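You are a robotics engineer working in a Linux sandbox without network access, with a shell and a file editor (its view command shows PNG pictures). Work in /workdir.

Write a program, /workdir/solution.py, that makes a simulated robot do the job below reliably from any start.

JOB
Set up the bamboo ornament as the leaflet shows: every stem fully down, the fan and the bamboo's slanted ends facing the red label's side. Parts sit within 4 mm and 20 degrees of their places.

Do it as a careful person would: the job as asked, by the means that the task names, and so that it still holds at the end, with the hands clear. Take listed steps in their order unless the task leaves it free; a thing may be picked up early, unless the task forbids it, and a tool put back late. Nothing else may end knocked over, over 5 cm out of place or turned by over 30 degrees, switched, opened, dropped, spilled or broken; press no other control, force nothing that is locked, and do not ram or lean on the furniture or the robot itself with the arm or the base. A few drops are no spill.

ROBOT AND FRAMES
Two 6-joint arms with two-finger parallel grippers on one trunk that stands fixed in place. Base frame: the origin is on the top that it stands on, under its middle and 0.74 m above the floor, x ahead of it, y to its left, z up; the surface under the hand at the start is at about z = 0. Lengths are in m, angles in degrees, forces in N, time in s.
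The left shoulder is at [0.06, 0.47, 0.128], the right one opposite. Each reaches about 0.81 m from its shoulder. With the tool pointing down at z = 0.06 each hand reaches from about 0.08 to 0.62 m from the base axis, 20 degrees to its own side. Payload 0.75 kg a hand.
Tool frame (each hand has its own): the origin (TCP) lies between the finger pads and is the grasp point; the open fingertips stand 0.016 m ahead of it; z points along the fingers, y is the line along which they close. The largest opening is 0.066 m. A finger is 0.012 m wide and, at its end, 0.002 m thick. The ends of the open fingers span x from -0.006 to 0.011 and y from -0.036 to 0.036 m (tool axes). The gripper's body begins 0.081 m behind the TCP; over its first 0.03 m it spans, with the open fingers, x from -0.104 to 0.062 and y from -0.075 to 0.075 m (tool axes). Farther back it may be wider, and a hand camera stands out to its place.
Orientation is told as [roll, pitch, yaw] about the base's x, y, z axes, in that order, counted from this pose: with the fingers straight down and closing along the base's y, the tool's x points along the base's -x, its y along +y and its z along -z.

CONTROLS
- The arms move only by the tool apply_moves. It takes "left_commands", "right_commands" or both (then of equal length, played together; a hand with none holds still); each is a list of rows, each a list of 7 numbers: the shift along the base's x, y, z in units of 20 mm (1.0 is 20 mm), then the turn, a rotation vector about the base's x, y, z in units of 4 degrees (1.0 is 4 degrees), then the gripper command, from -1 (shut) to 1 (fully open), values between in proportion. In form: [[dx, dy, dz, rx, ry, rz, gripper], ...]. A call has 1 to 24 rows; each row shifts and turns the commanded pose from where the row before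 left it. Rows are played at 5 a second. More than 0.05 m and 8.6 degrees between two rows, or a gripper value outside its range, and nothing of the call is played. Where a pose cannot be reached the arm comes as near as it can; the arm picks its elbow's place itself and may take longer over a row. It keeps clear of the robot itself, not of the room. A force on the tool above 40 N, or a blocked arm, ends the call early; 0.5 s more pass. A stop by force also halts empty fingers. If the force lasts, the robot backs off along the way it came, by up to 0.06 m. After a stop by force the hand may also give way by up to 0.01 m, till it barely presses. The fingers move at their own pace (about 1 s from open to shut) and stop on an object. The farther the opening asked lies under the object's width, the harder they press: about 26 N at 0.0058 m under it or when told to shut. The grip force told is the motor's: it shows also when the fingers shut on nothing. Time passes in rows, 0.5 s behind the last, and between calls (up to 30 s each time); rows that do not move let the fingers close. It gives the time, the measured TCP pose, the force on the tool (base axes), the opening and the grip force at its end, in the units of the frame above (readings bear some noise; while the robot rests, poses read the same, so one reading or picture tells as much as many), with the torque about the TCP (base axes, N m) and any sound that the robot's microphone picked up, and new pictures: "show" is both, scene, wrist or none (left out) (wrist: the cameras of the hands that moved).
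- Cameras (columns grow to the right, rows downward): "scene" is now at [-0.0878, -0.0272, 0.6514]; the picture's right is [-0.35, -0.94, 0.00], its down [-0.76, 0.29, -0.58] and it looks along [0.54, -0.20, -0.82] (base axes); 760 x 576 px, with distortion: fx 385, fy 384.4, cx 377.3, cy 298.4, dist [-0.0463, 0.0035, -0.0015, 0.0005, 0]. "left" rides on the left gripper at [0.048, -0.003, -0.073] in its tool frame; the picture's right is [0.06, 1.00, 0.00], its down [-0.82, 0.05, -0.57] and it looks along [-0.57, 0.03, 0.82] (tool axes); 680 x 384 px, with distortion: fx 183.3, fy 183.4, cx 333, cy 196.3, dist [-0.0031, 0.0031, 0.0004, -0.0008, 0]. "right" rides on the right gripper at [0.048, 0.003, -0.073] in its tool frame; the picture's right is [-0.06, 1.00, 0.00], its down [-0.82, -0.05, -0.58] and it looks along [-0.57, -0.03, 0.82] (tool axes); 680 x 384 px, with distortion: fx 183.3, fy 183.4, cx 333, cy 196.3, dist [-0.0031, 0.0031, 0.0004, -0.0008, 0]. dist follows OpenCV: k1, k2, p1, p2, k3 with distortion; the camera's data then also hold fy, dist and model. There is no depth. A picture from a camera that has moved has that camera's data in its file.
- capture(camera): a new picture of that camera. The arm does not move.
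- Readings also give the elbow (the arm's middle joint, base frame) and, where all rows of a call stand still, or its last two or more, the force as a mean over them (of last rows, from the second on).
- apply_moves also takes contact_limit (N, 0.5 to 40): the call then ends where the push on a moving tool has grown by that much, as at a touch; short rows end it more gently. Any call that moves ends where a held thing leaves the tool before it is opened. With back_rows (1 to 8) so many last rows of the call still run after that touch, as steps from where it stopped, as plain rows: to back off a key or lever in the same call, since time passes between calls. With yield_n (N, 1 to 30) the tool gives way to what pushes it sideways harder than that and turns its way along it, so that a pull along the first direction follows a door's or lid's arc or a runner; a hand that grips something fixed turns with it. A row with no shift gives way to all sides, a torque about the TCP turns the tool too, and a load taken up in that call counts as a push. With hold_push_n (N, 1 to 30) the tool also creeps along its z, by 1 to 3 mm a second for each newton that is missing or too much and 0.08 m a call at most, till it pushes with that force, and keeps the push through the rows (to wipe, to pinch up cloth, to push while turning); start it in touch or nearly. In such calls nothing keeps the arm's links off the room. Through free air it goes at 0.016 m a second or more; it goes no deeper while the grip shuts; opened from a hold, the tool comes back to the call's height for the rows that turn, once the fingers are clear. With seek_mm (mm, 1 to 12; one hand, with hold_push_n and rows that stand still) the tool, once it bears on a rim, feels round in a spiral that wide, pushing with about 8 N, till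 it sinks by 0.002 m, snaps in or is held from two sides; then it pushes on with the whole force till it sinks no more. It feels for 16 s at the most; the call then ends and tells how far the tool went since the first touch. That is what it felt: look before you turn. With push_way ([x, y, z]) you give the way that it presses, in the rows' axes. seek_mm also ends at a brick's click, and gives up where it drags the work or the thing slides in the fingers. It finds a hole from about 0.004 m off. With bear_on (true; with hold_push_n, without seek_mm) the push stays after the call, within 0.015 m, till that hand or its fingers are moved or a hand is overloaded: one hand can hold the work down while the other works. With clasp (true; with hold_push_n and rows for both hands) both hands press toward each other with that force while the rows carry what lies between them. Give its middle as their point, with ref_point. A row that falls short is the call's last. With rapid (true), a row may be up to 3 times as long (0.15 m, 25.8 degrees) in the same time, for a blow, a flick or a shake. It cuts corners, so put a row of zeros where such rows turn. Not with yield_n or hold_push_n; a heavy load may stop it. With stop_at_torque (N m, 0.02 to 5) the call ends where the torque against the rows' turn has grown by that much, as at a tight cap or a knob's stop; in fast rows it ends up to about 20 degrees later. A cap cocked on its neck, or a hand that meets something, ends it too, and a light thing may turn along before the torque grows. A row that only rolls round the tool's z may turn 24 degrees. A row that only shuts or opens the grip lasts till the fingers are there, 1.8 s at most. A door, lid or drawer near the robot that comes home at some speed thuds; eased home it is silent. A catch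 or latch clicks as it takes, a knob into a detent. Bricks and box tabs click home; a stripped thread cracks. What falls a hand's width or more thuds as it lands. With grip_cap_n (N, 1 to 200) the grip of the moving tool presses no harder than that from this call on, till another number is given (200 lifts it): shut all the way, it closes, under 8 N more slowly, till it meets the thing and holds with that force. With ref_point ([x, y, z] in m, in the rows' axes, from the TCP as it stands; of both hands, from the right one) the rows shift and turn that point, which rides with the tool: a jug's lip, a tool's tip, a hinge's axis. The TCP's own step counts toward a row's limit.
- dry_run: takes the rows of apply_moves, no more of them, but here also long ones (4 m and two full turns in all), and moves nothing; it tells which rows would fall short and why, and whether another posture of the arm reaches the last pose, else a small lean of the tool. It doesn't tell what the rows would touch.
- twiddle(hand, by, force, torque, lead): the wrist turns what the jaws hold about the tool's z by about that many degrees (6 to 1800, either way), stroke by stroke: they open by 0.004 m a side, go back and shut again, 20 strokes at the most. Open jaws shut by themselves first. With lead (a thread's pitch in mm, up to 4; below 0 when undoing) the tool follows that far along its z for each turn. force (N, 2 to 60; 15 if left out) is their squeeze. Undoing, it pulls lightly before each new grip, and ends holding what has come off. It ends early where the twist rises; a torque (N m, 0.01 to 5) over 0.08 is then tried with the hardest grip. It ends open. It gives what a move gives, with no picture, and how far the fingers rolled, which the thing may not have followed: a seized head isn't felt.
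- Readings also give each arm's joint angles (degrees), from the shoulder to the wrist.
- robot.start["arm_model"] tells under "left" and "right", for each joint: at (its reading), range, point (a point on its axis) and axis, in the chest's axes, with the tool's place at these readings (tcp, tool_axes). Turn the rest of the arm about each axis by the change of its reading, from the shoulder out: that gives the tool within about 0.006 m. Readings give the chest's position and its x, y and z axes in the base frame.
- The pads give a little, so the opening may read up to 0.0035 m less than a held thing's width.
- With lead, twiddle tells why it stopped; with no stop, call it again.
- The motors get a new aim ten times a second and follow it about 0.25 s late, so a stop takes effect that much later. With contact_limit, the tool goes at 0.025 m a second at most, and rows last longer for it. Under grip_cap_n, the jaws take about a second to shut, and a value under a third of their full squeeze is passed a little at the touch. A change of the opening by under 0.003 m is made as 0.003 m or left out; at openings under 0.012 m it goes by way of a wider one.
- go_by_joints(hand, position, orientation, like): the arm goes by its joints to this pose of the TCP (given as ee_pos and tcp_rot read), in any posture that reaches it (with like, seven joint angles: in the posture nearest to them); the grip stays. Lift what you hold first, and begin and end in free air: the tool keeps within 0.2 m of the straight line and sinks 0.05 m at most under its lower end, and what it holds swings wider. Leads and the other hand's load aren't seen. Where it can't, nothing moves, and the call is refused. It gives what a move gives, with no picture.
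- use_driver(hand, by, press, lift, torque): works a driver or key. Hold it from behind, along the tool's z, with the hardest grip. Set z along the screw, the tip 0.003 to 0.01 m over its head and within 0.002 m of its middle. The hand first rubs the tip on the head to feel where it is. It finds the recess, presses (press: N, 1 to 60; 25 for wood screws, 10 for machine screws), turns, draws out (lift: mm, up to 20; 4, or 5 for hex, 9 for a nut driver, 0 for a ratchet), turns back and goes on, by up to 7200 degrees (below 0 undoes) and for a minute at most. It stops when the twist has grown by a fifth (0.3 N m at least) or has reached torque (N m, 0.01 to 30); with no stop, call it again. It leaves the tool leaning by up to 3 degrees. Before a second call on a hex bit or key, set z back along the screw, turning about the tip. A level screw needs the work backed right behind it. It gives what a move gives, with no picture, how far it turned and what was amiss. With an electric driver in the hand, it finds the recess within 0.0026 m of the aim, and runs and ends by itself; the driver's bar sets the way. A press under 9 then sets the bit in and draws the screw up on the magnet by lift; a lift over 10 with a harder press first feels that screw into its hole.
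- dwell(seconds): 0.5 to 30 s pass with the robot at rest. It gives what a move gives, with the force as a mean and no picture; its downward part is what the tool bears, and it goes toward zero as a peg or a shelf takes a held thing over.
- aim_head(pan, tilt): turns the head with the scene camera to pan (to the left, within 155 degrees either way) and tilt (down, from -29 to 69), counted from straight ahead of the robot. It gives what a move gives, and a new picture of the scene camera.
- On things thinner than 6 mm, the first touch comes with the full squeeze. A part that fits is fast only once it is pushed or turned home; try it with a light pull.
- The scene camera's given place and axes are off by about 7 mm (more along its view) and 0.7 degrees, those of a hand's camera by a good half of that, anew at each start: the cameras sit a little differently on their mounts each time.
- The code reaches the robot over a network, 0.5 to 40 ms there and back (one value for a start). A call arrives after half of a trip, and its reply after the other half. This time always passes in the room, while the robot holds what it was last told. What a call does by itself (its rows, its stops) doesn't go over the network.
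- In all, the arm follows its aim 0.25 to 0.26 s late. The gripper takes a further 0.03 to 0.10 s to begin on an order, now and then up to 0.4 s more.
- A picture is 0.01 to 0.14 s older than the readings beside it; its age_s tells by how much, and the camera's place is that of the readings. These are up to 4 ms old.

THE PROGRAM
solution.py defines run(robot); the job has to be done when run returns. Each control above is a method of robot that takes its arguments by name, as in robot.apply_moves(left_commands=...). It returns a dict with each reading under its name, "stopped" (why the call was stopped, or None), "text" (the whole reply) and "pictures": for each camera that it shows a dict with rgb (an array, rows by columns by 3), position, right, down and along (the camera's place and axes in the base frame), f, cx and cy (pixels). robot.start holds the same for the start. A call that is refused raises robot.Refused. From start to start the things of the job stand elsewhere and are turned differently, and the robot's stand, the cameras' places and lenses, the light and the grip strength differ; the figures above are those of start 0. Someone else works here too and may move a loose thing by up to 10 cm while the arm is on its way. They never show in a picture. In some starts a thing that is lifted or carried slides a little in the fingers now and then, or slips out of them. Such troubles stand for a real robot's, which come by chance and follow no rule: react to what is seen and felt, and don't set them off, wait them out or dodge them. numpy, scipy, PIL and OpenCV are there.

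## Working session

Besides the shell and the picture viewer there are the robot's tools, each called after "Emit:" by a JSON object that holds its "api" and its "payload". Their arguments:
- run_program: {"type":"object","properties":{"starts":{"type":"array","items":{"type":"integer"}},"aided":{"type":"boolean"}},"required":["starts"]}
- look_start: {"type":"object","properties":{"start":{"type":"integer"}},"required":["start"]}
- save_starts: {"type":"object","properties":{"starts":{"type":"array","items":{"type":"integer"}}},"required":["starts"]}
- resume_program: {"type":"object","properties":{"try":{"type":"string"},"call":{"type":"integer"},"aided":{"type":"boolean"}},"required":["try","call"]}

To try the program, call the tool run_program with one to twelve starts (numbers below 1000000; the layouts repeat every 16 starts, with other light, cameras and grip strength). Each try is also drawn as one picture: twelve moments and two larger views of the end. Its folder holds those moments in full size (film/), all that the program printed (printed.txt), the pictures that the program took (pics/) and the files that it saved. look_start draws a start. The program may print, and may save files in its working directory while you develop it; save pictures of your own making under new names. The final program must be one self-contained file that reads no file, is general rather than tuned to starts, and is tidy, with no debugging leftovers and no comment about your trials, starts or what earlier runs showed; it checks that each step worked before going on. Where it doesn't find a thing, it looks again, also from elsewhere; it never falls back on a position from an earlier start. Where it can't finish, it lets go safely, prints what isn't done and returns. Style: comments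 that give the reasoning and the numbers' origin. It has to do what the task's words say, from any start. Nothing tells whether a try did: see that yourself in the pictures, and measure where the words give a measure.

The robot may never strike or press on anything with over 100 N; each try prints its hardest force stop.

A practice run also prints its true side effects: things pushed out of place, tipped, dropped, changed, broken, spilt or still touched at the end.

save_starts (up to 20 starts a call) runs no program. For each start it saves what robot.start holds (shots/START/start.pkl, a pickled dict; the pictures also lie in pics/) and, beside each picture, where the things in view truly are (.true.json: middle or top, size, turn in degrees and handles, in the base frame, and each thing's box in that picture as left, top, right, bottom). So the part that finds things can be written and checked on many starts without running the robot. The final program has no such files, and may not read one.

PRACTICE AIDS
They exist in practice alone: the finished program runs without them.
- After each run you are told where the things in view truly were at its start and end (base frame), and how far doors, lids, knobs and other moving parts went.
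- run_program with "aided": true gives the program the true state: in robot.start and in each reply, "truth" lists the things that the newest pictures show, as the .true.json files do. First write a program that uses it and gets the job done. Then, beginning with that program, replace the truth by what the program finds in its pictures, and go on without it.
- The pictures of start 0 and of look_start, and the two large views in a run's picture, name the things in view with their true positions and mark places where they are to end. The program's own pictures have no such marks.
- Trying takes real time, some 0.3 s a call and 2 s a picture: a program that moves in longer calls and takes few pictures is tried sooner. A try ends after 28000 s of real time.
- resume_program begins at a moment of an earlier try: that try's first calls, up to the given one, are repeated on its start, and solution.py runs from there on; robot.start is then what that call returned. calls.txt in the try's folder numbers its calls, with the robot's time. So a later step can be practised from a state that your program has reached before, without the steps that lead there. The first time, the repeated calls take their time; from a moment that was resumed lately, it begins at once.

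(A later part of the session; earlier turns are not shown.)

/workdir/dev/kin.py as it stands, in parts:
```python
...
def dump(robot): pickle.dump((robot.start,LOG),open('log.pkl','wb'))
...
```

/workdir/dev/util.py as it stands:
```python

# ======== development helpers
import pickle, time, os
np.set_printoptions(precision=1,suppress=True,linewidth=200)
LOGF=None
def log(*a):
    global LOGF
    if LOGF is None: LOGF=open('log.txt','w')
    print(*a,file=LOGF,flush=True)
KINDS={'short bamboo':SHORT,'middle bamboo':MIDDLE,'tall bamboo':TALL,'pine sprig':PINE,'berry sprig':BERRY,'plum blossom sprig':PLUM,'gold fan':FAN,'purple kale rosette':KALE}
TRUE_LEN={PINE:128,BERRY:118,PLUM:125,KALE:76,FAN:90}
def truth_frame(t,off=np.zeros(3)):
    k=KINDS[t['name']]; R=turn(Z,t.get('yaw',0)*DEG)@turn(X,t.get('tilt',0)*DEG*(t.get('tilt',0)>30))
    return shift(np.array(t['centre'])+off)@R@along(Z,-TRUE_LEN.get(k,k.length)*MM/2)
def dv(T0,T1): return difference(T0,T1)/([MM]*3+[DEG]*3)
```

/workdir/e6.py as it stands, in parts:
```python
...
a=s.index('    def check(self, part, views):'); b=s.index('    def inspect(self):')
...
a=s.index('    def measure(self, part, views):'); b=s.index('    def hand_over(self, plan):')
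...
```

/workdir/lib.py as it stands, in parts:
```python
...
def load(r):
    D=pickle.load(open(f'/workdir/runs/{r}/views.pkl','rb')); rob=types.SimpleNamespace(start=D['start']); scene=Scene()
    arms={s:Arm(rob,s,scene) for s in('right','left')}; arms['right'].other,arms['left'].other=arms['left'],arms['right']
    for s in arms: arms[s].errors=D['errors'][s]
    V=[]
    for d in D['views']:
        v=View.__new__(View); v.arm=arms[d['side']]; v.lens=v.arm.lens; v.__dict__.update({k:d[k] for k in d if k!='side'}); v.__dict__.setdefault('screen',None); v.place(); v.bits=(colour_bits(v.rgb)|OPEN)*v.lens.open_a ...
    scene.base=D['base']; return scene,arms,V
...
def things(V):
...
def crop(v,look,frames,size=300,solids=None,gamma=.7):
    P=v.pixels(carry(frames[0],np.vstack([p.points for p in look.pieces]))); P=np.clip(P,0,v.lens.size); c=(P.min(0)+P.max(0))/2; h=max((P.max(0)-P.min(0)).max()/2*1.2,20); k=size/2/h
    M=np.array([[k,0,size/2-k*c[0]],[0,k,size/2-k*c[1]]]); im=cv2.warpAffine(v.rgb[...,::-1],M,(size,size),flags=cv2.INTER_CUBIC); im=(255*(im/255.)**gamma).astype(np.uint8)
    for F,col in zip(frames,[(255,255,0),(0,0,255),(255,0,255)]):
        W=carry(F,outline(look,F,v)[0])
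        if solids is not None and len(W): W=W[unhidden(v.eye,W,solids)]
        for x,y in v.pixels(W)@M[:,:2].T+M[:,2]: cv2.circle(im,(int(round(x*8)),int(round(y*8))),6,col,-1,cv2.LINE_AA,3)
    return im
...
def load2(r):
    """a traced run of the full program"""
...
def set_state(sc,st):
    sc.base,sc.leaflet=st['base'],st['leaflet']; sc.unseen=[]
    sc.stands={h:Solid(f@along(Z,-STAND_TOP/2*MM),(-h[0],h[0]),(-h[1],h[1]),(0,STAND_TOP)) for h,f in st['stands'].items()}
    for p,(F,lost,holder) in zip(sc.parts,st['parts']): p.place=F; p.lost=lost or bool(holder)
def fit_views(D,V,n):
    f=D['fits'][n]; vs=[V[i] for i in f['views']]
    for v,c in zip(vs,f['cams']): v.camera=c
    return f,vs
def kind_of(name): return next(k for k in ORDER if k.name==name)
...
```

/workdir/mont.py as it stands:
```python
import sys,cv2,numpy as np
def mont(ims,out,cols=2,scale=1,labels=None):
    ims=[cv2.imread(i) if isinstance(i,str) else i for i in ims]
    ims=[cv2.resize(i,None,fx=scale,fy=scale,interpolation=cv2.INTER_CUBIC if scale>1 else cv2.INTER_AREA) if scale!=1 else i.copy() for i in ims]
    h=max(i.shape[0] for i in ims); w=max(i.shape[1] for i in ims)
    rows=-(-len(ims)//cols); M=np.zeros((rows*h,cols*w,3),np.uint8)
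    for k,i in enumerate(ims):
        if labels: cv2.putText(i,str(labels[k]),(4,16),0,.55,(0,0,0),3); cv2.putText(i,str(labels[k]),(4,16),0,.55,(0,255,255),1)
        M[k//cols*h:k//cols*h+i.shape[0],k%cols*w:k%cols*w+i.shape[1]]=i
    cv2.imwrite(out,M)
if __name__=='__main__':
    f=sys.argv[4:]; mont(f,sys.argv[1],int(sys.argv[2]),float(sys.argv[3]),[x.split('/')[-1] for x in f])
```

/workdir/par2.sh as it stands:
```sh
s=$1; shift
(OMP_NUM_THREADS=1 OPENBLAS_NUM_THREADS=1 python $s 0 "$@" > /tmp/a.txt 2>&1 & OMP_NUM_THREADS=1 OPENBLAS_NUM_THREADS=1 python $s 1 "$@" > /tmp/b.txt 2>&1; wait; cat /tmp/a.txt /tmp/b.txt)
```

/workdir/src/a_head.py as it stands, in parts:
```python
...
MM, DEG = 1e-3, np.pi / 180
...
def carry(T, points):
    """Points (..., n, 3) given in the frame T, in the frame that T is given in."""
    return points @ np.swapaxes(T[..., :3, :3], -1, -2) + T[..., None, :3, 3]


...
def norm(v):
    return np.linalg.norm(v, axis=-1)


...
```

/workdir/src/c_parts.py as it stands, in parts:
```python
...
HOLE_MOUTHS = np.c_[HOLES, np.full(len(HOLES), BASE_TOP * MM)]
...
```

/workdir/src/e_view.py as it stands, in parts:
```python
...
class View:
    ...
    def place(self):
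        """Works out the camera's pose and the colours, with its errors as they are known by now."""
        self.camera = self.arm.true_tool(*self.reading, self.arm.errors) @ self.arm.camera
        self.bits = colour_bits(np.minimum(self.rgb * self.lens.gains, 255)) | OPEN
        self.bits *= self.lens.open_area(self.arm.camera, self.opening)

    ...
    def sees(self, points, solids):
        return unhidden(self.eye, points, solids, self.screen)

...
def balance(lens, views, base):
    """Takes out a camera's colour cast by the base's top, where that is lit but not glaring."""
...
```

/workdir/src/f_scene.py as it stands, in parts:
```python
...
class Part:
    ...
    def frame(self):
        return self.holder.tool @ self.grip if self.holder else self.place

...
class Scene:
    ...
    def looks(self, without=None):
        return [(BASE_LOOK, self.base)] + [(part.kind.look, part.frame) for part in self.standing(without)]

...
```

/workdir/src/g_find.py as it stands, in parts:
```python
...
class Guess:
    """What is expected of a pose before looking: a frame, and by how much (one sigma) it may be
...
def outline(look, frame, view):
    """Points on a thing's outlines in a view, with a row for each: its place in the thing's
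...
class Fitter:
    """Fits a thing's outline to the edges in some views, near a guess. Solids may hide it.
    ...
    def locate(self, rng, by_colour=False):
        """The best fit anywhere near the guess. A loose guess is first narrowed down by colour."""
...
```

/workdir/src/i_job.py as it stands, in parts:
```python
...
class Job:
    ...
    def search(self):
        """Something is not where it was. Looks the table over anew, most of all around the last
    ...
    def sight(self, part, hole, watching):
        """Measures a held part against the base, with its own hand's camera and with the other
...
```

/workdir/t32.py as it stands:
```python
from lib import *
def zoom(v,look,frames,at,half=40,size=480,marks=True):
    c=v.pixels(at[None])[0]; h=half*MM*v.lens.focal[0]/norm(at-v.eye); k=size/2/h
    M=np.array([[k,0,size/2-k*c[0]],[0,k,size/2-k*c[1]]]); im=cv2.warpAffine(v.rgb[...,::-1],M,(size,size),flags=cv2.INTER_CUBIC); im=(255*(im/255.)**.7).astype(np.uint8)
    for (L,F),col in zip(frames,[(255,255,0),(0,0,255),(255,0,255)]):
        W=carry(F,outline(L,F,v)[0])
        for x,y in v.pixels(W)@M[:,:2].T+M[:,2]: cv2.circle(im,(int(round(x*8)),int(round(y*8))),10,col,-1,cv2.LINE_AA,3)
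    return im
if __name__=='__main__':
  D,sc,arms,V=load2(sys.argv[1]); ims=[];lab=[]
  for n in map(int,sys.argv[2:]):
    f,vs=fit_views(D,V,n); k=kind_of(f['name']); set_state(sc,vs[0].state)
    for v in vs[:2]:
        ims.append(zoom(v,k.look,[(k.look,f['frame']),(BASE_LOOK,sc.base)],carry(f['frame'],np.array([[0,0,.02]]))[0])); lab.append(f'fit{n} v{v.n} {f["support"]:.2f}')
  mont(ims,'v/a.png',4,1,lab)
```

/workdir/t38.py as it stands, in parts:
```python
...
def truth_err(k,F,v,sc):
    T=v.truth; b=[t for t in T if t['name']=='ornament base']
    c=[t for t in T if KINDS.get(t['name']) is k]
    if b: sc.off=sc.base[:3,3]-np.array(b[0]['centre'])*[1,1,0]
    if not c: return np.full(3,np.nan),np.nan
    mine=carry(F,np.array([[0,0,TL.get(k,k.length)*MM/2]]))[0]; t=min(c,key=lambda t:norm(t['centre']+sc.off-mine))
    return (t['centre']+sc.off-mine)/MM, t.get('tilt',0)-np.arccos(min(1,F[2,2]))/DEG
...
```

```bash
cd /workdir && sed -n 172,272p runs/015_start50/log.txt | cut -c1-250
```

```text
[488 c173 cpu103 r74087] fill ================ 4 pine sprig
     first_grasp -> cost 3.5
[488 c173 cpu104 r74088] pick ('right', 'pine sprig', 'h82 t80 d-7 az230', 'TRUE [-0.2  0.5  0.5] tilt 90/90 yaw 129.0/129')
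      fit#122 pine  [70] 1.20/142 [ 0.6 -0.5  0.2 -0.3  0.2  0. ] TRUE [ 0.2 -0.4  0.6] tilt 90/90 yaw 129.0/129 col 0.66
       settle [-1.1 -3.2  0.7  0.3  0.4 -0.5] 1 [-0.6 -0.7 -0.9 -0.1  0.   0.3]
       settle [ 0.9  0.4 -0.5 -0.2  0.  -0.2] 0 [ 0.9  0.4 -0.5 -0.2  0.  -0.2]
       shut 28.2 28.0
      fit#123 pine  [71] 1.11/121 [-0.3  0.2  0.7  0.3  1.1  0. ] TRUE [-0.9 -0.1 -0.3] tilt 90/91 yaw 129.0/128
     pick -> width 28.2 force [ 1.  -0.5 -4.1]
     seating -> cost 0.2
[510 c184 cpu105 r74106] insert ('right', 'turned 330')
      fit#124 pine  [72, 73] 0.58/197 [-1.6 -0.1  0.9 -0.1  4.2  0. ] TRUE [-0.4  2.3 -1. ] tilt 1/4 yaw -168.0/-122
      fit#125 pine  [72, 73] 0.59/198 [-1.7 -0.1  1.  -0.1  4.5  0. ] TRUE [-0.5  2.5 -1.1] tilt 1/5 yaw -168.0/-122
      fit#126 pine  [72, 73] 0.59/197 [-1.1 -0.2  0.9 -0.1  5.1  0. ] TRUE [-0.4  2.1 -1. ] tilt 1/5 yaw -168.0/-122
      fit#127 pine  [72, 73] 0.59/197 [-0.9 -0.2  0.9 -0.   5.3  0. ] TRUE [-0.4  2.  -1. ] tilt 1/6 yaw -168.0/-122
     sight -> foot [ 3.4 -7.5 21.2] axis [-0.8  4.4]
       settle [ 0.8 -1.7 -1.9 -0.   4.4  0.6] 1 [ 0.2 -0.7  0.  -0.1  0.5 -0.1]
      fit#128 pine  [74, 75] 0.57/185 [-1.   0.2 -0.3  0.2  0.   0. ] TRUE [-0.3  2.8 -0.6] tilt 6/1 yaw -168.0/-123
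      fit#129 pine  [74, 75] 0.58/183 [-1.4  0.2 -0.6  0.1 -0.5  0. ] TRUE [-0.4  3.  -0.3] tilt 6/1 yaw -168.0/-123
      fit#130 pine  [74, 75] 0.58/183 [-1.5  0.3 -0.7  0.1 -0.6  0. ] TRUE [-0.4  3.1 -0.2] tilt 6/1 yaw -168.0/-123
      fit#131 pine  [74, 75] 0.57/180 [ 2.1  0.3 -3.7  0.1  3.4  0. ] TRUE [0.4 0.7 2.7] tilt 6/3 yaw -168.0/-123
     sight -> foot [-0.9  0.5 12.6] axis [ 0.3 -0.5]
     lower (-0.9 0.8 8.4|2.6) (0.0 -0.2 4.1|1.6) (1.0 -1.0 1.7|2.8) (0.4 -0.3 0.7|6.3) (0.4 -0.2 0.6|-3.9)
      fit#132 pine  [76, 77] 0.58/170 [-0.6  0.1 -1.5 -0.2 -0.2  0. ] TRUE [-1.3  3.1  0.7] tilt 6/1 yaw -168.0/-123
      fit#133 pine  [76, 77] 0.57/171 [-1.  -0.  -1.4 -0.1 -0.4  0. ] TRUE [-1.5  3.3  0.7] tilt 6/1 yaw -168.0/-123
      fit#134 pine  [76, 77] 0.57/167 [-0.9  0.  -1.9 -0.1 -0.4  0. ] TRUE [-1.4  3.2  1.2] tilt 6/1 yaw -168.0/-123
      fit#135 pine  [76, 77] 0.58/168 [-0.7  0.  -1.9 -0.1 -0.1  0. ] TRUE [-1.4  3.1  1.1] tilt 6/1 yaw -168.0/-123
     sight -> foot [ 0.4 -0.2 -0.7] axis [-0.1 -1. ]
       settle [ 2.9 -0.1 -1.9  0.3 -0.8 -0.2] 0 [ 2.9 -0.1 -1.9  0.3 -0.8 -0.2]
     lower (0.9 -0.4 5.8|3.3) (-0.6 0.1 0.9|2.6) (-1.0 0.2 -0.9|7.0) (-1.0 1.1 -0.9|10.2) (-1.0 0.4 -0.8|-4.5)
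      fit#136 pine  [78, 79] 0.51/113 [ 1.9 -0.2 -2.1  0.1  2.7  0. ] TRUE [-0.8  2.2  3.2] tilt 5/2 yaw -168.0/-122
      fit#137 pine  [78, 79] 0.50/120 [ 5.3 -0.3 -0.6  0.1  6.2  0. ] TRUE [-0.1  0.1  1.6] tilt 5/5 yaw -168.0/-123
      fit#138 pine  [78, 79] 0.50/115 [ 4.4 -0.3 -2.   0.1  5.4  0. ] TRUE [-0.3  0.7  3. ] tilt 5/4 yaw -168.0/-122
      fit#139 pine  [78, 79] 0.52/115 [ 4.4 -0.3 -1.8  0.1  5.3  0. ] TRUE [-0.3  0.6  2.8] tilt 5/4 yaw -168.0/-122
     sight -> foot [ 0.1 -1.1 -2.1] axis [-0.9  1.6]
       settle [ 0.2  0.4  1.7 -0.1  2.   0.1] 1 [-1.2  0.2  0.6  0.1  0.3 -0.5]
     lower (-0.3 -1.0 7.5|2.1) (-0.9 -0.5 3.9|3.1) (-0.5 0.3 0.1|2.4) (0.2 0.9 -2.7|3.5) (0.2 1.1 -3.0|6.6) (-0.1 1.2 -2.9|-4.3)
      fit#140 pine  [80, 81] 0.48/112 [ 0.7 -0.  -0.3  0.2  0.9  0. ] TRUE [-0.7  1.7  3.1] tilt 7/1 yaw -168.0/-123
      fit#141 pine  [80, 81] 0.50/116 [2.3 0.  1.7 0.1 2.4 0. ] TRUE [-0.3  0.7  1.1] tilt 7/2 yaw -168.0/-123
      fit#142 pine  [80, 81] 0.50/116 [ 2.6 -0.1  1.6  0.2  2.9  0. ] TRUE [-0.3  0.6  1.1] tilt 7/3 yaw -168.0/-123
      fit#143 pine  [80, 81] 0.51/117 [2.6 0.1 1.8 0.  2.7 0. ] TRUE [-0.2  0.5  0.9] tilt 7/2 yaw -168.0/-123
      fit#144 pine  [80, 81, 82] 0.60/142 [ 0.7 -0.8  1.3  0.1  1.5  0. ] TRUE [-0.6  1.6  1.2] tilt 7/1 yaw -168.0/-122
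      fit#145 pine  [80, 81, 82] 0.58/138 [-3.3 -0.8  0.9  0.1 -2.6  0. ] TRUE [-1.4  3.9  1.6] tilt 7/3 yaw -168.0/-122
      fit#146 pine  [80, 81, 82] 0.57/139 [-2.9 -0.8  1.4  0.1 -2.3  0. ] TRUE [-1.3  3.7  1. ] tilt 7/3 yaw -168.0/-122
      fit#147 pine  [80, 81, 82] 0.57/146 [ 0.8 -1.   1.5  0.3  1.9  0. ] TRUE [-0.7  1.5  0.9] tilt 7/2 yaw -168.0/-122
     sight -> foot [-0.8 -0.1 -1.2] axis [-0.4  1.2]
       settle [2.7 1.3 2.2 0.2 1.5 0.1] 1 [-0.7 -0.7  0.3 -0.1  0.2  0.1]
     lower (0.9 -0.7 7.0|2.7) (0.4 -1.7 4.3|2.6) (-0.2 -1.7 1.0|3.0) (-0.6 -2.5 -1.9|5.1) (-0.6 -2.3 -2.2|9.0) (-0.5 -2.3 -2.2|-2.6)
      fit#148 pine  [83, 84] 0.56/146 [ 0.   0.5  0.6  0.1 -0.6  0. ] TRUE [0.1 1.4 1.5] tilt 9/1 yaw -168.0/-122
      fit#149 pine  [83, 84] 0.56/152 [ 1.1  0.6  2.1 -0.   0.3  0. ] TRUE [ 0.4  0.8 -0. ] tilt 9/0 yaw -168.0/-122
      fit#150 pine  [83, 84] 0.55/151 [1.1 0.6 1.8 0.  0.5 0. ] TRUE [0.4 0.8 0.3] tilt 9/0 yaw -168.0/-122
      fit#151 pine  [83, 84] 0.55/151 [ 1.   0.7  2.  -0.   0.4  0. ] TRUE [0.4 0.8 0.1] tilt 9/0 yaw -168.0/-122
     sight -> foot [-1.4 -1.6 -1.5] axis [ 0.3 -0.9]
       settle [ 2.9  1.5 -2.8  0.  -0.8  0.1] 0 [ 2.9  1.5 -2.8  0.  -0.8  0.1]
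     lower (0.9 -1.1 4.5|2.3) (2.2 -0.1 0.4|2.3) (2.6 -0.2 -1.2|5.5) (2.8 0.3 -1.3|9.6) (2.8 0.4 -1.2|-2.9)
      fit#152 pine  [85, 86] 0.53/145 [ 1.3  0.4  0.3 -0.4  0.8  0. ] TRUE [0.2 0.8 0.7] tilt 9/1 yaw -168.0/-123
      fit#153 pine  [85, 86] 0.50/151 [ 4.2  0.8  0.7 -0.8  2.3  0. ] TRUE [ 1.2 -1.5  0.3] tilt 9/1 yaw -168.0/-123
      fit#154 pine  [85, 86] 0.50/150 [ 4.   0.7  1.1 -0.7  2.4  0. ] TRUE [ 1.1 -1.3 -0.1] tilt 9/1 yaw -168.0/-123
      fit#155 pine  [85, 86] 0.51/150 [ 4.   0.7  0.9 -0.7  2.4  0. ] TRUE [ 1.1 -1.2  0.1] tilt 9/1 yaw -168.0/-123
     sight -> foot [ 3.2  0.5 -0.7] axis [-0.3 -0.5]
       settle [ 2.6 -2.5 -0.5  0.4  0.2 -0.3] 0 [ 2.6 -2.5 -0.5  0.4  0.2 -0.3]
     lower (0.9 1.6 4.9|2.3) (-0.7 1.8 1.9|3.1) (-0.6 1.9 -0.8|4.8) (-0.4 2.3 -1.0|10.3) (-0.2 2.4 -0.9|-1.9)
      fit#156 pine  [87, 88] 0.54/152 [-0.1  0.2  1.4  0.3  1.   0. ] TRUE [ 0.5  1.  -0.5] tilt 8/1 yaw -168.0/-123
      fit#157 pine  [87, 88] 0.51/157 [2.3 0.4 2.1 0.2 3.1 0. ] TRUE [ 1.1 -0.6 -1.2] tilt 8/3 yaw -168.0/-123
      fit#158 pine  [87, 88] 0.52/159 [3.3 0.4 2.9 0.1 4.1 0. ] TRUE [ 1.3 -1.2 -2. ] tilt 8/4 yaw -168.0/-123
      fit#159 pine  [87, 88] 0.54/151 [-0.   0.2  1.4  0.4  1.2  0. ] TRUE [ 0.4  1.  -0.4] tilt 8/1 yaw -168.0/-123
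     sight -> foot [0.1 1.  0.5] axis [-0.4  0.6]
       settle [0.4 0.3 1.9 0.2 1.2 0.1] 0 [0.4 0.3 1.9 0.2 1.2 0.1]
     lower (-0.3 0.6 7.2|2.4) (-2.2 0.5 3.1|1.9) (-3.5 -0.0 0.5|4.5) (-3.3 0.2 0.6|9.7) (-2.7 0.1 0.8|-2.6)
      fit#160 pine  [89, 90] 0.52/154 [ 0.2  0.  -0.6 -0.1  0.2  0. ] TRUE [-0.   1.2 -0.1] tilt 8/1 yaw -168.0/-122
      fit#161 pine  [89, 90] 0.52/157 [ 2.5  0.1  1.1 -0.2  2.4  0. ] TRUE [ 0.6 -0.5 -1.9] tilt 8/3 yaw -168.0/-122
      fit#162 pine  [89, 90] 0.50/158 [ 2.   0.   0.3 -0.2  1.7  0. ] TRUE [ 0.4 -0.1 -1. ] tilt 8/2 yaw -168.0/-122
      fit#163 pine  [89, 90] 0.50/160 [ 2.4  0.1  0.8 -0.2  2.2  0. ] TRUE [ 0.6 -0.4 -1.5] tilt 8/3 yaw -168.0/-122
     sight -> foot [-2.3 -0.3  0.1] axis [-0.6  0.7]
       settle [ 1.6  2.5  1.2  0.2  1.4 -0.4] 0 [ 1.6  2.5  1.2  0.2  1.4 -0.4]
[605 c258 cpu117 r74232] recover ('TROUBLE', Trouble('the pine sprig did not go into its hole'), [0.0281, 0.066])
     seating -> cost 0.4
[606 c259 cpu118 r74233] insert ('right', 'turned 330')
      fit#164 pine  [91, 92] 0.53/124 [1.1 0.8 0.5 0.5 0.2 0. ] TRUE [ 2.5  0.9 -0.2] tilt 9/1 yaw -168.0/-122
      fit#165 pine  [91, 92] 0.50/134 [ 6.   1.6  2.4 -0.3  1.2  0. ] TRUE [ 4.5 -3.4 -2.2] tilt 9/1 yaw -168.0/-122
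      fit#166 pine  [91, 92] 0.50/138 [ 7.6  1.6  5.6 -0.3  2.8  0. ] TRUE [ 4.8 -4.4 -5.4] tilt 9/3 yaw -168.0/-122
      fit#167 pine  [91, 92] 0.55/123 [1.6 0.8 0.6 0.5 1.5 0. ] TRUE [ 2.6  0.8 -0.4] tilt 9/2 yaw -168.0/-122
     sight -> foot [-2.   0.2 23.2] axis [0.5 0.5]
       settle [-1.3  0.9  1.3 -0.   0.3  0.6] 0 [-1.3  0.9  1.3 -0.   0.3  0.6]
      fit#168 pine  [93, 94] 0.48/132 [ 1.8  0.2  1.5 -0.9 -0.3  0. ] TRUE [ 3.3 -1.7 -2.2] tilt 10/1 yaw -169.0/-122
      fit#169 pine  [93, 94] 0.49/132 [ 4.1  0.5  2.1 -1.2  0.3  0. ] TRUE [ 4.2 -3.7 -2.7] tilt 10/1 yaw -169.0/-122
      fit#170 pine  [93, 94] 0.48/133 [ 4.4  0.4  2.2 -1.2 -0.   0. ] TRUE [ 4.3 -4.1 -2.8] tilt 10/1 yaw -169.0/-122
      fit#171 pine  [93, 94] 0.48/133 [ 4.3  0.4  2.2 -1.2  0.2  0. ] TRUE [ 4.2 -3.9 -2.9] tilt 10/1 yaw -169.0/-122
      fit#172 pine  [93, 94, 95] 0.49/157 [ 0.8 -0.3  0.5 -0.2  0.2  0. ] TRUE [ 2.2 -0.6 -0.9] tilt 10/0 yaw -169.0/-122
      fit#173 pine  [93, 94, 95] 0.49/156 [ 2.1 -0.1  0.8 -0.5  0.3  0. ] TRUE [ 2.7 -1.8 -1.3] tilt 10/1 yaw -169.0/-122
      fit#174 pine  [93, 94, 95] 0.49/150 [ 0.9 -0.2 -1.  -0.5 -0.6  0. ] TRUE [ 2.4 -0.9  0.6] tilt 10/1 yaw -169.0/-122
      fit#175 pine  [93, 94, 95] 0.51/157 [ 4.2 -0.1  0.9 -0.4 -4.8  0. ] TRUE [ 3.8 -5.2 -1.4] tilt 10/5 yaw -169.0/-122
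      fit#176 pine  [93, 94, 95, 96] 0.49/157 [ 1.1  0.1  0.6 -0.3  0.   0. ] TRUE [ 3.  -0.7 -0.9] tilt 10/1 yaw -169.0/-122
      fit#177 pine  [93, 94, 95, 96] 0.49/157 [ 1.5  0.   0.7 -0.2  0.3  0. ] TRUE [ 3.1 -0.9 -1. ] tilt 10/0 yaw -169.0/-122
      fit#178 pine  [93, 94, 95, 96] 0.49/162 [ 3.   0.2  2.2 -0.4  1.2  0. ] TRUE [ 3.6 -2.1 -2.4] tilt 10/1 yaw -169.0/-122
      fit#179 pine  [93, 94, 95, 96] 0.49/161 [ 3.1  0.2  1.9 -0.5  1.2  0. ] TRUE [ 3.6 -2.2 -2.1] tilt 10/1 yaw -169.0/-122
[641 c271 cpu123 r74282] recover ('TROUBLE', Unseen('the pine sprig is not seen in the fingers'), [0.0281, 0.066])
[643 c272 cpu123 r74284] put_down 
[661 c279 cpu124 r74303] search 
      fit#180 short [97, 98, 99, 100, 101] 0.54/148 [-0.5  0.5  0.1  1.8 -0.2  0.3] TRUE [-0.7 -0.   0.4] tilt 0/2 yaw -88.0/-88 col 0.02
      fit#181 middl [97, 98, 99, 100, 101] 0.54/66 [ 1.1 -0.2 -0.3 -0.5 -0.3  0.5] TRUE [-0.6  1.5  0.8] tilt 0/1 yaw -95.0/-95 col 0.04
```

```bash
cd /workdir && cat > t65.py <<'E'
from lib import *
r=sys.argv[1]; D,sc,arms,V=load2(r); ims=[];lab=[]
for n in map(int,sys.argv[2:]):
    f,vs=fit_views(D,V,n); k=kind_of(f['name']); set_state(sc,max(vs,key=lambda v:v.n).state)
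    me=min((p for p in sc.parts if p.kind is k),key=lambda p:norm(p.place[:3,3]-f['guess'][:3,3]) if p.place is not None else 9)
    for v in vs:
        ims.append(crop(v,k.look,[f['frame']],380,sc.things(me))); lab.append('fit%d v%d %s d%.2f'%(n,v.n,v.arm.side,norm(v.eye-f['frame'][:3,3])))
mont(ims,'v/a.png',4,1,lab)
E
python t65.py 015_start50 123 124 128 136 144 164
```

```text
(no output)
```

View /workdir/v/a.png

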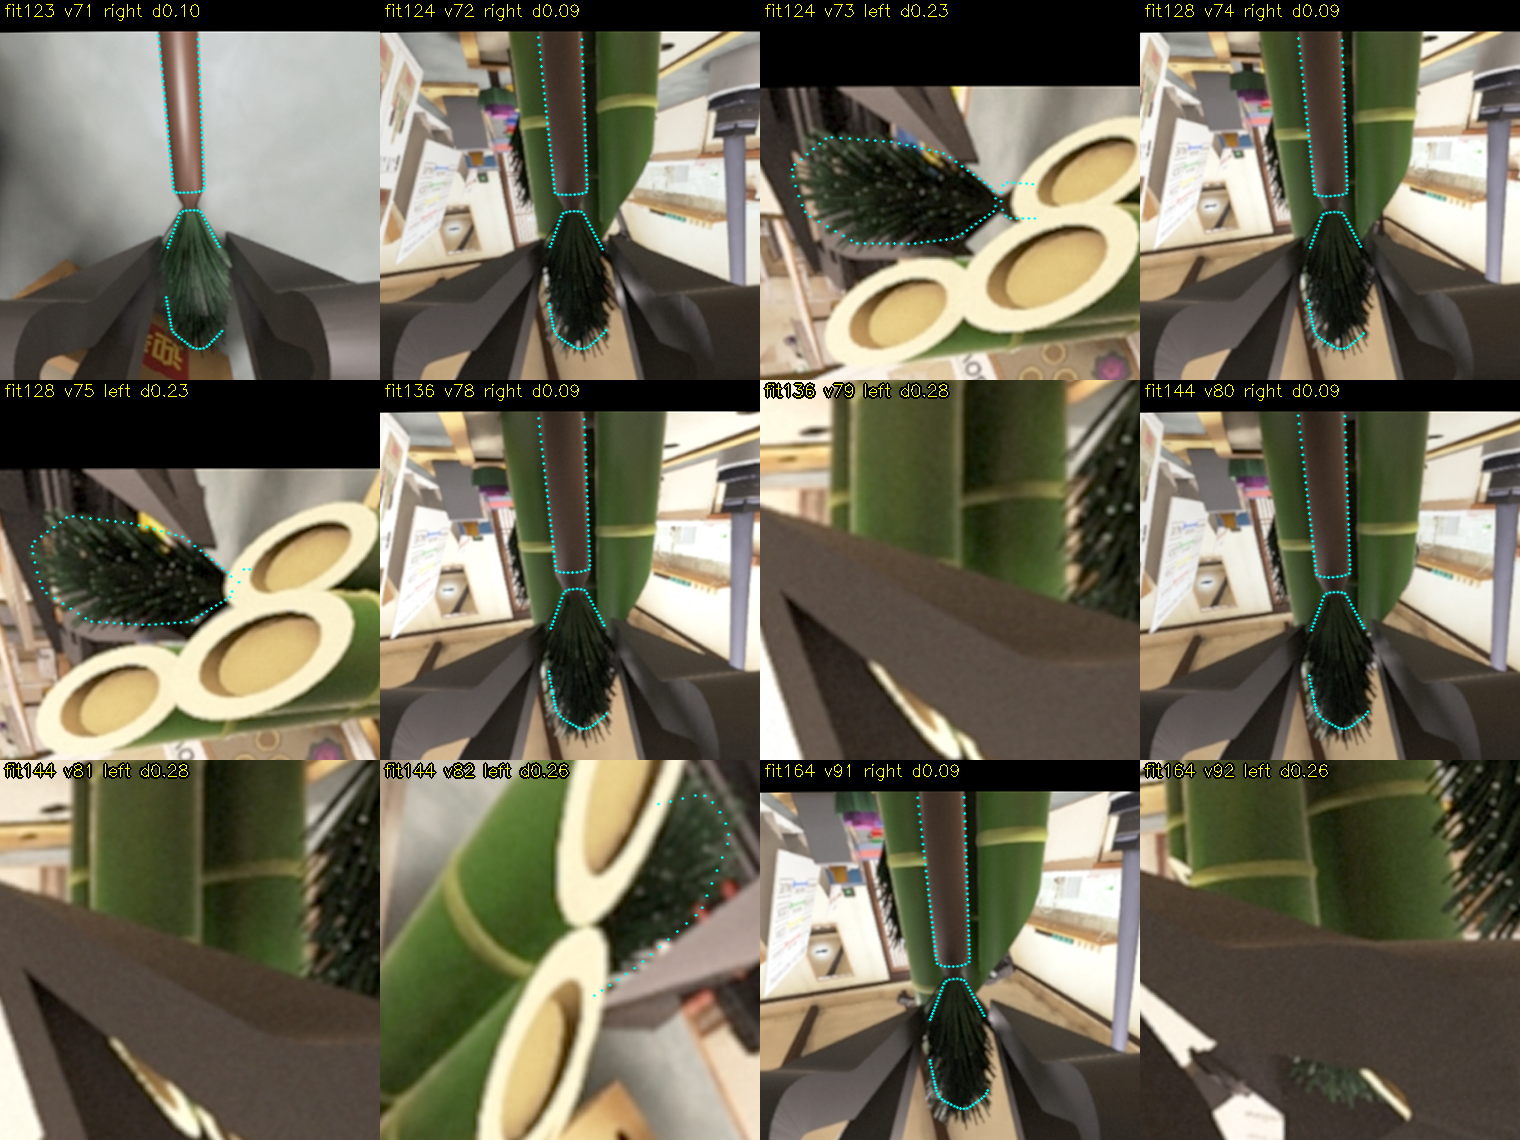

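```bash
cd /workdir && cat > t66.py <<'E'
# collect the first fit of each measure in sight(), with truth
from lib import *
from t38 import truth_err
R=['013_start1','013_start6','013_start7','013_start15']+['015_start%d'%s for s in(48,50,51,52,53,56,57,58,60,61,62,91)]
rows=[]
for r in R:
    D,sc,arms,V=load2(r); F=D['fits']; groups={}
    for n,f in enumerate(F):
        if f['tag']=='insert' and f['name']!='block' and f['spread'][0]>2.4*MM: groups.setdefault(tuple(f['views']),[]).append(n)
    for vs,ns in groups.items():
        f=F[ns[0]]; k=kind_of(f['name']); v=types.SimpleNamespace(truth=sum((D['views'][i]['truth'] or [] for i in vs[::-1]),[])); sc.base=D['views'][max(vs)]['state']['base']
        best=max(ns,key=lambda n:F[n]['support']-.12*(n!=ns[0]))
        eg,tg=truth_err(k,f['guess'],v,sc); ef,tf=truth_err(k,F[best]['frame'],v,sc)
        rows.append((r,ns[0],k.name,vs,eg,tg,ef,tf,F[best]['support'],best!=ns[0],(F[best]['frame'][:3,3]-f['guess'][:3,3])/MM))
pickle.dump(rows,open('v/sights.pkl','wb'))
print(len(rows))
A=np.array([(norm(x[4][:2]),abs(x[5]),norm(x[6][:2]),abs(x[7])) for x in rows]); print(np.nanpercentile(A,[50,75,90,95,98],axis=0))
for x in rows:
    if norm(x[6][:2])>2.2 or abs(x[7])>2.5 or norm(x[10])>5 or x[8]<.6: print(x[0][-2:],x[1],x[2][:5],x[3],'guess',x[4],'%.0f'%x[5],'fit',x[6],'%.0f'%x[7],'m%.2f'%x[8],'far'*int(x[9]),'foot moved',x[10])
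E
python t66.py | cut -c1-170
```

```text
436
[[0.8 0.5 0.8 0.4]
 [1.2 0.8 1.1 0.7]
 [1.8 1.1 1.6 1. ]
 [2.2 2.7 2.1 1.8]
 [2.9 7.5 2.8 6.6]]
t1 66 pine  (55, 56) guess [28.5  1.6 -0.1] 27 fit [25.1 -0.6 -3.1] 27 m0.44  foot moved [5.7 4.4 3. ]
t1 68 pine  (55, 56, 57) guess [28.1  2.7  0.7] 27 fit [-0.9 -0.2 -0.8] 5 m0.76 far foot moved [56.5  5.8  7.9]
t1 71 pine  (58, 59) guess [ 7.8 -9.2 -0.5] 10 fit [ 6.6 -9.4  0.2] 6 m0.68  foot moved [ 4.9 -1.2 -0.6]
t1 78 berry (71, 72) guess [ 1.8 -1.6 -3.3] 1 fit [ 0.8 -0.4  0.3] -1 m1.00  foot moved [ 2.1 -4.  -3.6]
t1 110 tall  (115, 116) guess [ 1.  -0.8 -0.6] 1 fit [ 1.3 -1.6  0.9] 0 m0.43  foot moved [-0.3  0.  -1.5]
t1 112 tall  (115, 116, 117) guess [ 0.1  0.9 -0.1] 1 fit [ 0.4 -0.  -1. ] -0 m0.51  foot moved [-0.  -0.1 -1.1]
t1 114 tall  (118, 119) guess [ 0.3 -0.6 -0.6] 1 fit [ 0.4  0.4 -0.2] 1 m0.45  foot moved [-0.2 -0.7 -0.5]
t1 116 tall  (118, 119, 120) guess [ 0.3 -0.   0.9] 1 fit [ 0.3  0.  -0.1] 1 m0.45  foot moved [0.1 0.6 0.9]
t1 118 tall  (118, 119, 120, 121) guess [ 0.3 -0.6  0.5] 1 fit [ 0.6 -0.3 -0.1] 0 m0.54  foot moved [-0.1  0.8 -0.3]
t1 121 tall  (122, 123) guess [-0.3  0.7  0.3] -0 fit [0.7 0.3 0.7] 1 m0.59  foot moved [ 0.3 -0.5 -0.5]
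t7 74 gold  (86, 87) guess [-0.4 -1.3 -1.4] 0 fit [ 0.3 -2.4 -1.3] -1 m1.13  foot moved [-1.1  2.4 -0.1]
t7 75 gold  (88, 89) guess [ 0.2 -2.  -1.3] 4 fit [-0.3  0.6 -0.8] 1 m1.21  foot moved [ 0.9 -5.2 -0.4]
15 65 pine  (50, 51) guess [-1.1  0.2 -0.5] -1 fit [-0.3 -0.2  0.5] -0 m0.54  foot moved [ 0.1 -0.5  0. ]
50 113 pine  (64, 65) guess [-1.3  2.  -0.9] 2 fit [-1.1  2.1 -0.2] 2 m0.90  foot moved [-0.4 -0.1 -0.7]
50 117 pine  (66, 67) guess [-1.7  1.9  0.5] 2 fit [-1.7  2.2  0.4] 1 m0.80  foot moved [-0.8  0.   0.1]
50 124 pine  (72, 73) guess [ 1.1  0.1 -0. ] 0 fit [0.  2.8 0. ] -3 m0.58  foot moved [ 2.6 -7.1  1.2]
50 128 pine  (74, 75) guess [-0.3  1.9 -0.9] 5 fit [-0.4  2.9 -0.6] 5 m0.57  foot moved [-0.1 -1.1 -0.3]
50 132 pine  (76, 77) guess [-0.2  2.8 -0.7] 5 fit [-0.3  3.3  0.7] 5 m0.58  foot moved [ 0.3 -0.3 -1.5]
50 136 pine  (78, 79) guess [-0.8  3.1  0.1] 4 fit [-0.7  2.   2.2] 3 m0.51  foot moved [ 0.7 -1.8 -2. ]
50 140 pine  (80, 81) guess [-1.2  2.   2.8] 7 fit [-1.1  1.7  3.1] 6 m0.48  foot moved [ 0.  -0.6 -0.3]
50 144 pine  (80, 81, 82) guess [-0.1  1.9  2.5] 7 fit [-0.8  1.6  1.2] 6 m0.60  foot moved [ 1.1 -1.3  1.3]
50 148 pine  (83, 84) guess [-0.6  1.6  2.1] 9 fit [-0.   1.6  1.5] 8 m0.56  foot moved [-0.9  0.6  0.6]
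50 152 pine  (85, 86) guess [-0.1  1.6  1.1] 8 fit [0.5 0.6 0.7] 8 m0.53  foot moved [0.1 0.2 0.4]
50 156 pine  (87, 88) guess [0.4 0.8 0.9] 7 fit [ 0.6  1.2 -0.5] 7 m0.54  foot moved [-0.2 -1.7  1.4]
50 160 pine  (89, 90) guess [-0.   1.1 -0.7] 7 fit [-0.   0.9 -0.1] 7 m0.52  foot moved [ 0.2 -0.  -0.6]
50 164 pine  (91, 92) guess [0.4 1.5 0.2] 9 fit [ 0.5  0.8 -1.2] 8 m0.53  foot moved [-1.6  0.3  0.5]
50 168 pine  (93, 94) guess [ 2.7  0.1 -0.6] 10 fit [ 3.2 -1.7 -2.2] 9 m0.48  foot moved [0.4 2.4 1.6]
50 172 pine  (93, 94, 95) guess [ 2.5  0.2 -0.4] 10 fit [ 2.4 -0.7 -0.9] 10 m0.49  foot moved [0.4 0.7 0.5]
50 176 pine  (93, 94, 95, 96) guess [ 1.9  0.3 -0.2] 10 fit [ 2.3 -0.8 -0.9] 9 m0.49  foot moved [-0.   1.1  0.6]
50 207 pine  (108, 109) guess [ 0.3 -1.8  1.2] 4 fit [ 0.6 -2.   1.7] 4 m0.59  foot moved [-0.2 -0.4 -0.5]
50 211 pine  (110, 111) guess [ 0.5 -2.8  1.6] 2 fit [ 0.1 -3.2  1.1] 2 m0.58  foot moved [-1.  -0.   0.5]
50 242 plum  (131, 132) guess [ 0.2 -1.8 -1.5] 2 fit [-1.   1.2 -0.4] 1 m0.70  foot moved [ 1.3 -5.4 -1.1]
50 246 plum  (133, 134) guess [-1.4  1.5  0. ] 1 fit [-1.6  1.6 -0. ] 0 m0.58  foot moved [-0.6  0.1  0. ]
50 250 plum  (135, 136) guess [-1.6  1.  -0. ] 0 fit [-1.3  1.1  0.8] 0 m0.59  foot moved [-0.2 -0.2 -0.8]
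53 92 pine  (60, 61) guess [-1.   0.1 -0.1] -1 fit [ 0.1 -1.8  1.9] -1 m0.58  foot moved [-0.4  2.1 -3. ]
53 96 pine  (62, 63) guess [-0.5 -2.8  2.7] 0 fit [ 0.  -2.8  1.8] 1 m0.66  foot moved [-1.   0.2  0.9]
53 100 pine  (64, 65) guess [-0.6 -3.1  2.3] 0 fit [-0.9 -2.   1.1] 0 m0.55  foot moved [ 1.3 -2.2  1.1]
56 140 plum  (94, 95) guess [-1.3  0.2  4.2] 2 fit [-1.   0.7 -0.8] 1 m1.04  foot moved [ 1.3 -0.6  5.1]
58 79 pine  (62, 63) guess [ 1.4 -1.2 -1.6] 3 fit [ 4.8 -3.5 -0.8] -0 m0.63  foot moved [-6.2  4.  -0.7]
58 83 pine  (64, 65) guess [ 4.9 -3.1 -1. ] -0 fit [ 3.7 -2.2 -0.9] 2 m0.62  foot moved [ 4.  -4.  -0.2]
58 87 pine  (66, 67) guess [ 3.7 -2.1 -0.5] 4 fit [ 2.  -1.6 -1.3] 2 m0.72  foot moved [ 0.3 -0.8  1.8]
58 94 berry (72, 73) guess [ 2.2 -0.7  0.9] 0 fit [ 2.2 -0.9 -0.4] 0 m1.18  foot moved [ 0.4 -0.   1.3]
60 71 short (40, 41) guess [-0.   0.8 -0.6] 1 fit [ 0.7  0.1 -0.4] -0 m0.59  foot moved [-0.7  2.  -0.2]
60 75 short (42, 43) guess [1.1 0.5 0.1] -0 fit [ 1.2 -1.1 -1.2] -1 m0.41  foot moved [0.5 0.8 1.2]
60 79 short (42, 43, 44) guess [ 1.3  0.3 -0.4] -0 fit [-0.2 -0.3  0.2] -1 m0.44  foot moved [ 1.   1.5 -0.7]
60 83 short (42, 43, 44, 45) guess [ 1.4  0.3 -0.5] 1 fit [ 0.4 -0.7  0.2] 0 m0.47  foot moved [ 1.5  0.6 -0.6]
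60 125 tall  (75, 76) guess [1.8 1.1 0.2] -0 fit [2.  1.4 0.3] -0 m0.99  foot moved [-0.2 -0.3 -0. ]
60 155 pine  (97, 98) guess [ 1.6 -0.5 -1. ] 1 fit [ 2.2 -0.3 -1.6] 0 m0.92  foot moved [-1.3 -0.1  0.6]
61 69 pine  (53, 54) guess [-1.6  2.  -2.5] -1 fit [-2.   2.1 -1.3] -1 m0.88  foot moved [ 0.4  0.1 -1.2]
```

```bash
cd /workdir && cat > t67.py <<'E'
from lib import *
from t38 import truth_err,guess_of
rows=pickle.load(open('v/sights.pkl','rb')); half=int(sys.argv[1]); out=[]
R=sorted({x[0] for x in rows})[half::2]
for r in R:
    D,sc,arms,V=load2(r)
    S=[V[i] for i,d in enumerate(D['views']) if d['tag']=='survey']; set_state(sc,D["views"][len(S)]["state"])
    for a in arms.values(): balance(a.lens,[v for v in S if v.arm is a],sc.base)
    V.c.clear()
    for x in rows:
        if x[0]!=r: continue
        f,vs=fit_views(D,V,x[1]); k=kind_of(f['name']); set_state(sc,max(vs,key=lambda v:v.n).state)
        me=min((p for p in sc.parts if p.kind is k),key=lambda p:norm(p.place[:3,3]-f['guess'][:3,3]) if p.place is not None else 9)
        tv=types.SimpleNamespace(truth=sum((v.truth or [] for v in vs[::-1]),[])); res=[]
        for mm,deg in [((1.2,1,1.5),(.7,1,3)),((2.5,1.5,3),(2,4,6))]:
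            g=Guess(f['guess'],f['pivot'],mm,np.array(deg)*[1,1,k.faces>0])
            fit=Fitter(k.look,g,vs,sc.things(me),sc.looks(me)).locate(sc.rng)
            res.append((fit.merit,fit.count,*truth_err(k,fit.frame,tv,sc),(fit.frame[:3,3]-f['guess'][:3,3])/MM))
        out.append((x,res)); V.c.clear()
pickle.dump(out,open(f'v/tiers{half}.pkl','wb'))
E
time bash par2.sh t67.py; cat > t68.py <<'E'
from lib import *
O=pickle.load(open('v/tiers0.pkl','rb'))+pickle.load(open('v/tiers1.pkl','rb'))
for i in 0,1: print(np.nanpercentile([(norm(r[i][2][:2]),abs(r[i][3]),r[i][0]*10) for x,r in O],[50,75,90,95],axis=0).T.tolist())
for x,r in O:
    if norm((r[0][4]-r[1][4])[:2])>1.5: print(x[0][-2:],x[1],x[2][:5],'guess',x[4],'%.0f'%x[5],*['| m%.2f %s %.0f foot %s'%(a[0],a[2],a[3],a[4]) for a in r])
E
python t68.py | cut -c1-190
```

```text
[[0.7279275171313166, 1.0704459874601313, 1.6056928531384473, 2.1666612671536916], [0.4304612064189771, 0.6680884906348645, 0.8674642663898817, 2.3250729863817865], [8.691133195085849, 9.864
[[0.7510209511194796, 1.0970573897027183, 1.6618554850052827, 2.300865334108149], [0.4314878521134552, 0.679143419241261, 1.0357504256927679, 1.7367892828979998], [8.745551237954373, 9.88269
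t1 66 pine  guess [28.5  1.6 -0.1] 27 | m0.37 [27.6  1.4 -0.6] 27 foot [1.3 0.2 0.5] | m0.46 [25.5 -0.6 -4.9] 27 foot [5.5 4.4 4.8]
t1 68 pine  guess [28.1  2.7  0.7] 27 | m0.34 [27.6  1.3  0.7] 28 foot [ 0.3  2.  -0. ] | m0.41 [27.7  1.2 -2.4] 26 foot [-2.8  2.9  3.1]
t1 71 pine  guess [ 7.8 -9.2 -0.5] 10 | m0.59 [10.1 -9.  -2. ] 8 foot [-3.8 -1.1  1.6] | m0.70 [ 6.6 -9.4  0.3] 6 foot [ 4.9 -1.2 -0.6]
51 119 gold  guess [-0.  -0.4 -4.1] 1 | m0.92 [ 0.5 -0.1 -4. ] 1 foot [-0.5 -0.5 -0.1] | m0.91 [ 1.4 -0.5 -4.1] -0 foot [-2.4  0.3 -0. ]
51 120 gold  guess [ 0.7 -0.4 -3.4] -0 | m0.96 [ 0.6 -0.4 -3.3] -0 foot [ 0.1 -0.  -0.1] | m0.78 [-0.6 -0.  -2.1] 1 foot [ 2.3 -0.8 -1.3]
51 132 kale  guess [-0.2 -0.  -0.5] 1 | m0.78 [-0.4 -0.2 -0.2] 1 foot [ 0.4  0.3 -0.3] | m0.86 [-1.4 -0.7 -0. ] -1 foot [ 2.5  1.3 -0.4]
15 71 pine  guess [ 0.1 -0.7 -0.4] 0 | m0.75 [-0.2 -0.4 -1.1] 1 foot [ 0.7 -0.8  0.7] | m0.75 [-0.1 -0.5 -2.1] -1 foot [ 1.5 -3.1  1.8]
t7 74 gold  guess [-0.4 -1.3 -1.4] 0 | m1.13 [ 0.2 -1.5 -1.4] 0 foot [-0.9  0.4  0.1] | m1.12 [ 0.3 -2.5 -1.3] -1 foot [-1.1  2.4 -0. ]
t7 75 gold  guess [ 0.2 -2.  -1.3] 4 | m1.16 [-0.2 -0.9 -1.5] 3 foot [ 0.6 -1.8  0.2] | m1.18 [-0.4  0.6 -0.8] 1 foot [ 0.9 -5.2 -0.4]
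t7 76 gold  guess [ 0.3  0.8 -0.5] -0 | m1.19 [-0.1  0.1 -0.9] -1 foot [0.4 0.9 0.4] | m1.17 [-0.1 -0.9 -1.4] -2 foot [0.2 2.7 0.9]
50 124 pine  guess [ 1.1  0.1 -0. ] 0 | m0.56 [ 0.6  1.2 -0.5] -0 foot [ 1.  -1.9  0.5] | m0.59 [ 0.1  2.7 -0.1] -3 foot [ 2.5 -6.8  1.3]
50 168 pine  guess [ 2.7  0.1 -0.6] 10 | m0.51 [ 2.4 -0.4 -0.5] 9 foot [ 0.5  0.7 -0.2] | m0.48 [ 3.3 -2.  -2.2] 9 foot [0.4 2.5 1.6]
56 90 pine  guess [1.5 1.  1.2] 2 | m0.72 [0.7 1.  1.7] 2 foot [ 1.  -0.2 -0.5] | m0.74 [0.8 0.2 0.4] 0 foot [1.9 2.  0.8]
56 146 gold  guess [-2.   2.5  2.4] 1 | m1.22 [-1.5  2.3  2.5] 0 foot [-0.9  0.4 -0.1] | m1.28 [-0.5 -0.3  0.3] 0 foot [-1.8  1.6  3.1]
58 79 pine  guess [ 1.4 -1.2 -1.6] 3 | m0.64 [ 2.7 -1.8 -1.2] 2 foot [-1.6  0.9 -0.4] | m0.68 [ 4.6 -3.1 -0.6] 2 foot [-4.   2.6 -0.9]
58 83 pine  guess [ 4.9 -3.1 -1. ] -0 | m0.60 [ 4.8 -2.8 -0.6] 0 foot [ 0.3 -0.9 -0.5] | m0.65 [ 3.1 -1.8 -0.8] 1 foot [ 5.4 -5.  -0.3]
58 108 plum  guess [-0.7 -0.3 -0. ] 1 | m0.86 [-0.5 -0.7 -0.2] 1 foot [-0.1  0.6  0.2] | m0.82 [-0.8 -1.5 -2.1] 0 foot [-0.2  2.4  2.1]
real	1m54.711s
user	3m23.226s
sys	0m2.614s
```

```bash
cd /workdir && cat > t69.py <<'E'
from lib import *
import re
rows=pickle.load(open('v/sights.pkl','rb')); last=None; seen=set(); out=[]
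for x in rows:
    r=x[0]
    if r!=last: D,sc,arms,V=load2(r); last=r; L=open(f'runs/{r}/log.txt').read().split('\n')
    i=next(i for i,l in enumerate(L) if 'fit#%d '%x[1] in l); ins=max(j for j in range(i) if '] insert' in L[j]); pk=max(j for j in range(i) if '] pick' in L[j])
    nxt=min([j for j in range(ins+1,len(L)) if L[j].startswith('[')]+[len(L)]); pecks=sum('lower' in l for l in L[ins:nxt])
    nth=sum('sight ->' in l for l in L[ins:i])
    if nth!=1 or (r,ins) in seen: continue
    seen.add((r,ins))
    f,vs=fit_views(D,V,x[1]); k=kind_of(f['name']); set_state(sc,max(vs,key=lambda v:v.n).state)
    me=min((p for p in sc.parts if p.kind is k),key=lambda p:norm(p.place[:3,3]-f['guess'][:3,3]) if p.place is not None else 9)
    s=[]
    for v in vs[:2]:
        P=outline(k.look,f['frame'],v)[0]; W=carry(f['frame'],P); ok=v.sees(W,sc.things(me)) if len(W) else np.zeros(0,bool); s.append((int((ok&(P[:,2]<.012)).sum()),int((ok&(P[:,2]<.05)).sum())))
    hole=norm(carry(sc.base,HOLE_MOUTHS)-f['frame'][:3,3]).argmin()
    out.append((r[-2:],hole,re.search(r"\('(\w)",L[pk]).group(1),re.search(r"h\d+ t\d+",L[pk]).group(0),s,'m%.2f'%x[8],x[6],pecks)); V.c.clear()
for o in out:
    if o[4][1][0]<3 or o[-1]>1: print(*o)
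print(len(out),'obs blind',sum(o[4][1][0]<3 for o in out),'both blind',sum(o[4][1][0]<3 and o[4][0][0]<3 for o in out))
E
python t69.py | cut -c1-190
```

```text
t1 2 r h146 t60 [(0, 0), (1, 1)] m0.90 [ 1.5 -0.7 -0.1] 1
t1 5 r h98 t10 [(12, 23), (20, 48)] m1.06 [ 0.8  0.  -0.4] 2
t6 6 r h111 t10 [(12, 28), (0, 6)] m0.78 [ 0.8 -1.6 -1.6] 1
t7 1 r h116 t10 [(15, 55), (8, 39)] m0.76 [-0.1  0.2 -0.2] 2
t7 7 r h80 t0 [(6, 11), (17, 53)] m1.25 [ 0.6 -0.2 -2. ] 3
15 4 r h95 t70 [(0, 28), (0, 12)] m0.67 [ 1.  -0.5 -0.7] 1
48 4 r h82 t50 [(24, 69), (2, 14)] m0.77 [ 0.4 -0.9  0.4] 1
50 4 r h82 t80 [(0, 52), (0, 0)] m0.57 [-0.4  2.9 -0.6] 7
50 4 r h82 t80 [(4, 56), (0, 0)] m0.48 [ 3.2 -1.7 -2.2] 0
50 4 r h82 t70 [(6, 58), (0, 0)] m0.59 [ 0.6 -2.   1.7] 1
50 5 r h98 t10 [(13, 26), (14, 43)] m1.01 [-0.1  0.3 -0.3] 3
51 0 r h86 t60 [(0, 20), (17, 38)] m1.10 [-0.1  0.9  0.3] 2
51 2 l h118 t40 [(7, 23), (2, 2)] m0.68 [ 0.2  0.1 -0.1] 1
51 7 r h80 t0 [(7, 13), (2, 2)] m0.93 [ 1.4 -0.5 -3.9] 1
52 0 l h86 t50 [(4, 26), (18, 40)] m0.94 [ 0.3 -0.  -0.2] 6
53 4 r h82 t40 [(22, 65), (0, 0)] m0.66 [ 0.  -2.8  1.8] 1
56 0 l h86 t50 [(12, 34), (18, 40)] m0.80 [-0.2 -1.1  0.3] 2
56 3 r h95 t80 [(0, 26), (1, 12)] m0.65 [ 0.5 -0.7 -0.1] 1
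58 4 r h82 t70 [(5, 56), (0, 0)] m0.63 [ 4.8 -3.5 -0.8] 2
60 0 l h86 t50 [(11, 33), (17, 39)] m1.08 [ 0.6 -0.8  0.3] 2
60 6 r h111 t10 [(12, 24), (0, 1)] m0.79 [-0.3  0.1  2.7] 1
61 2 l h146 t50 [(0, 1), (13, 29)] m0.92 [-0.5 -0.5  0.2] 2
136 obs blind 13 both blind 4
```

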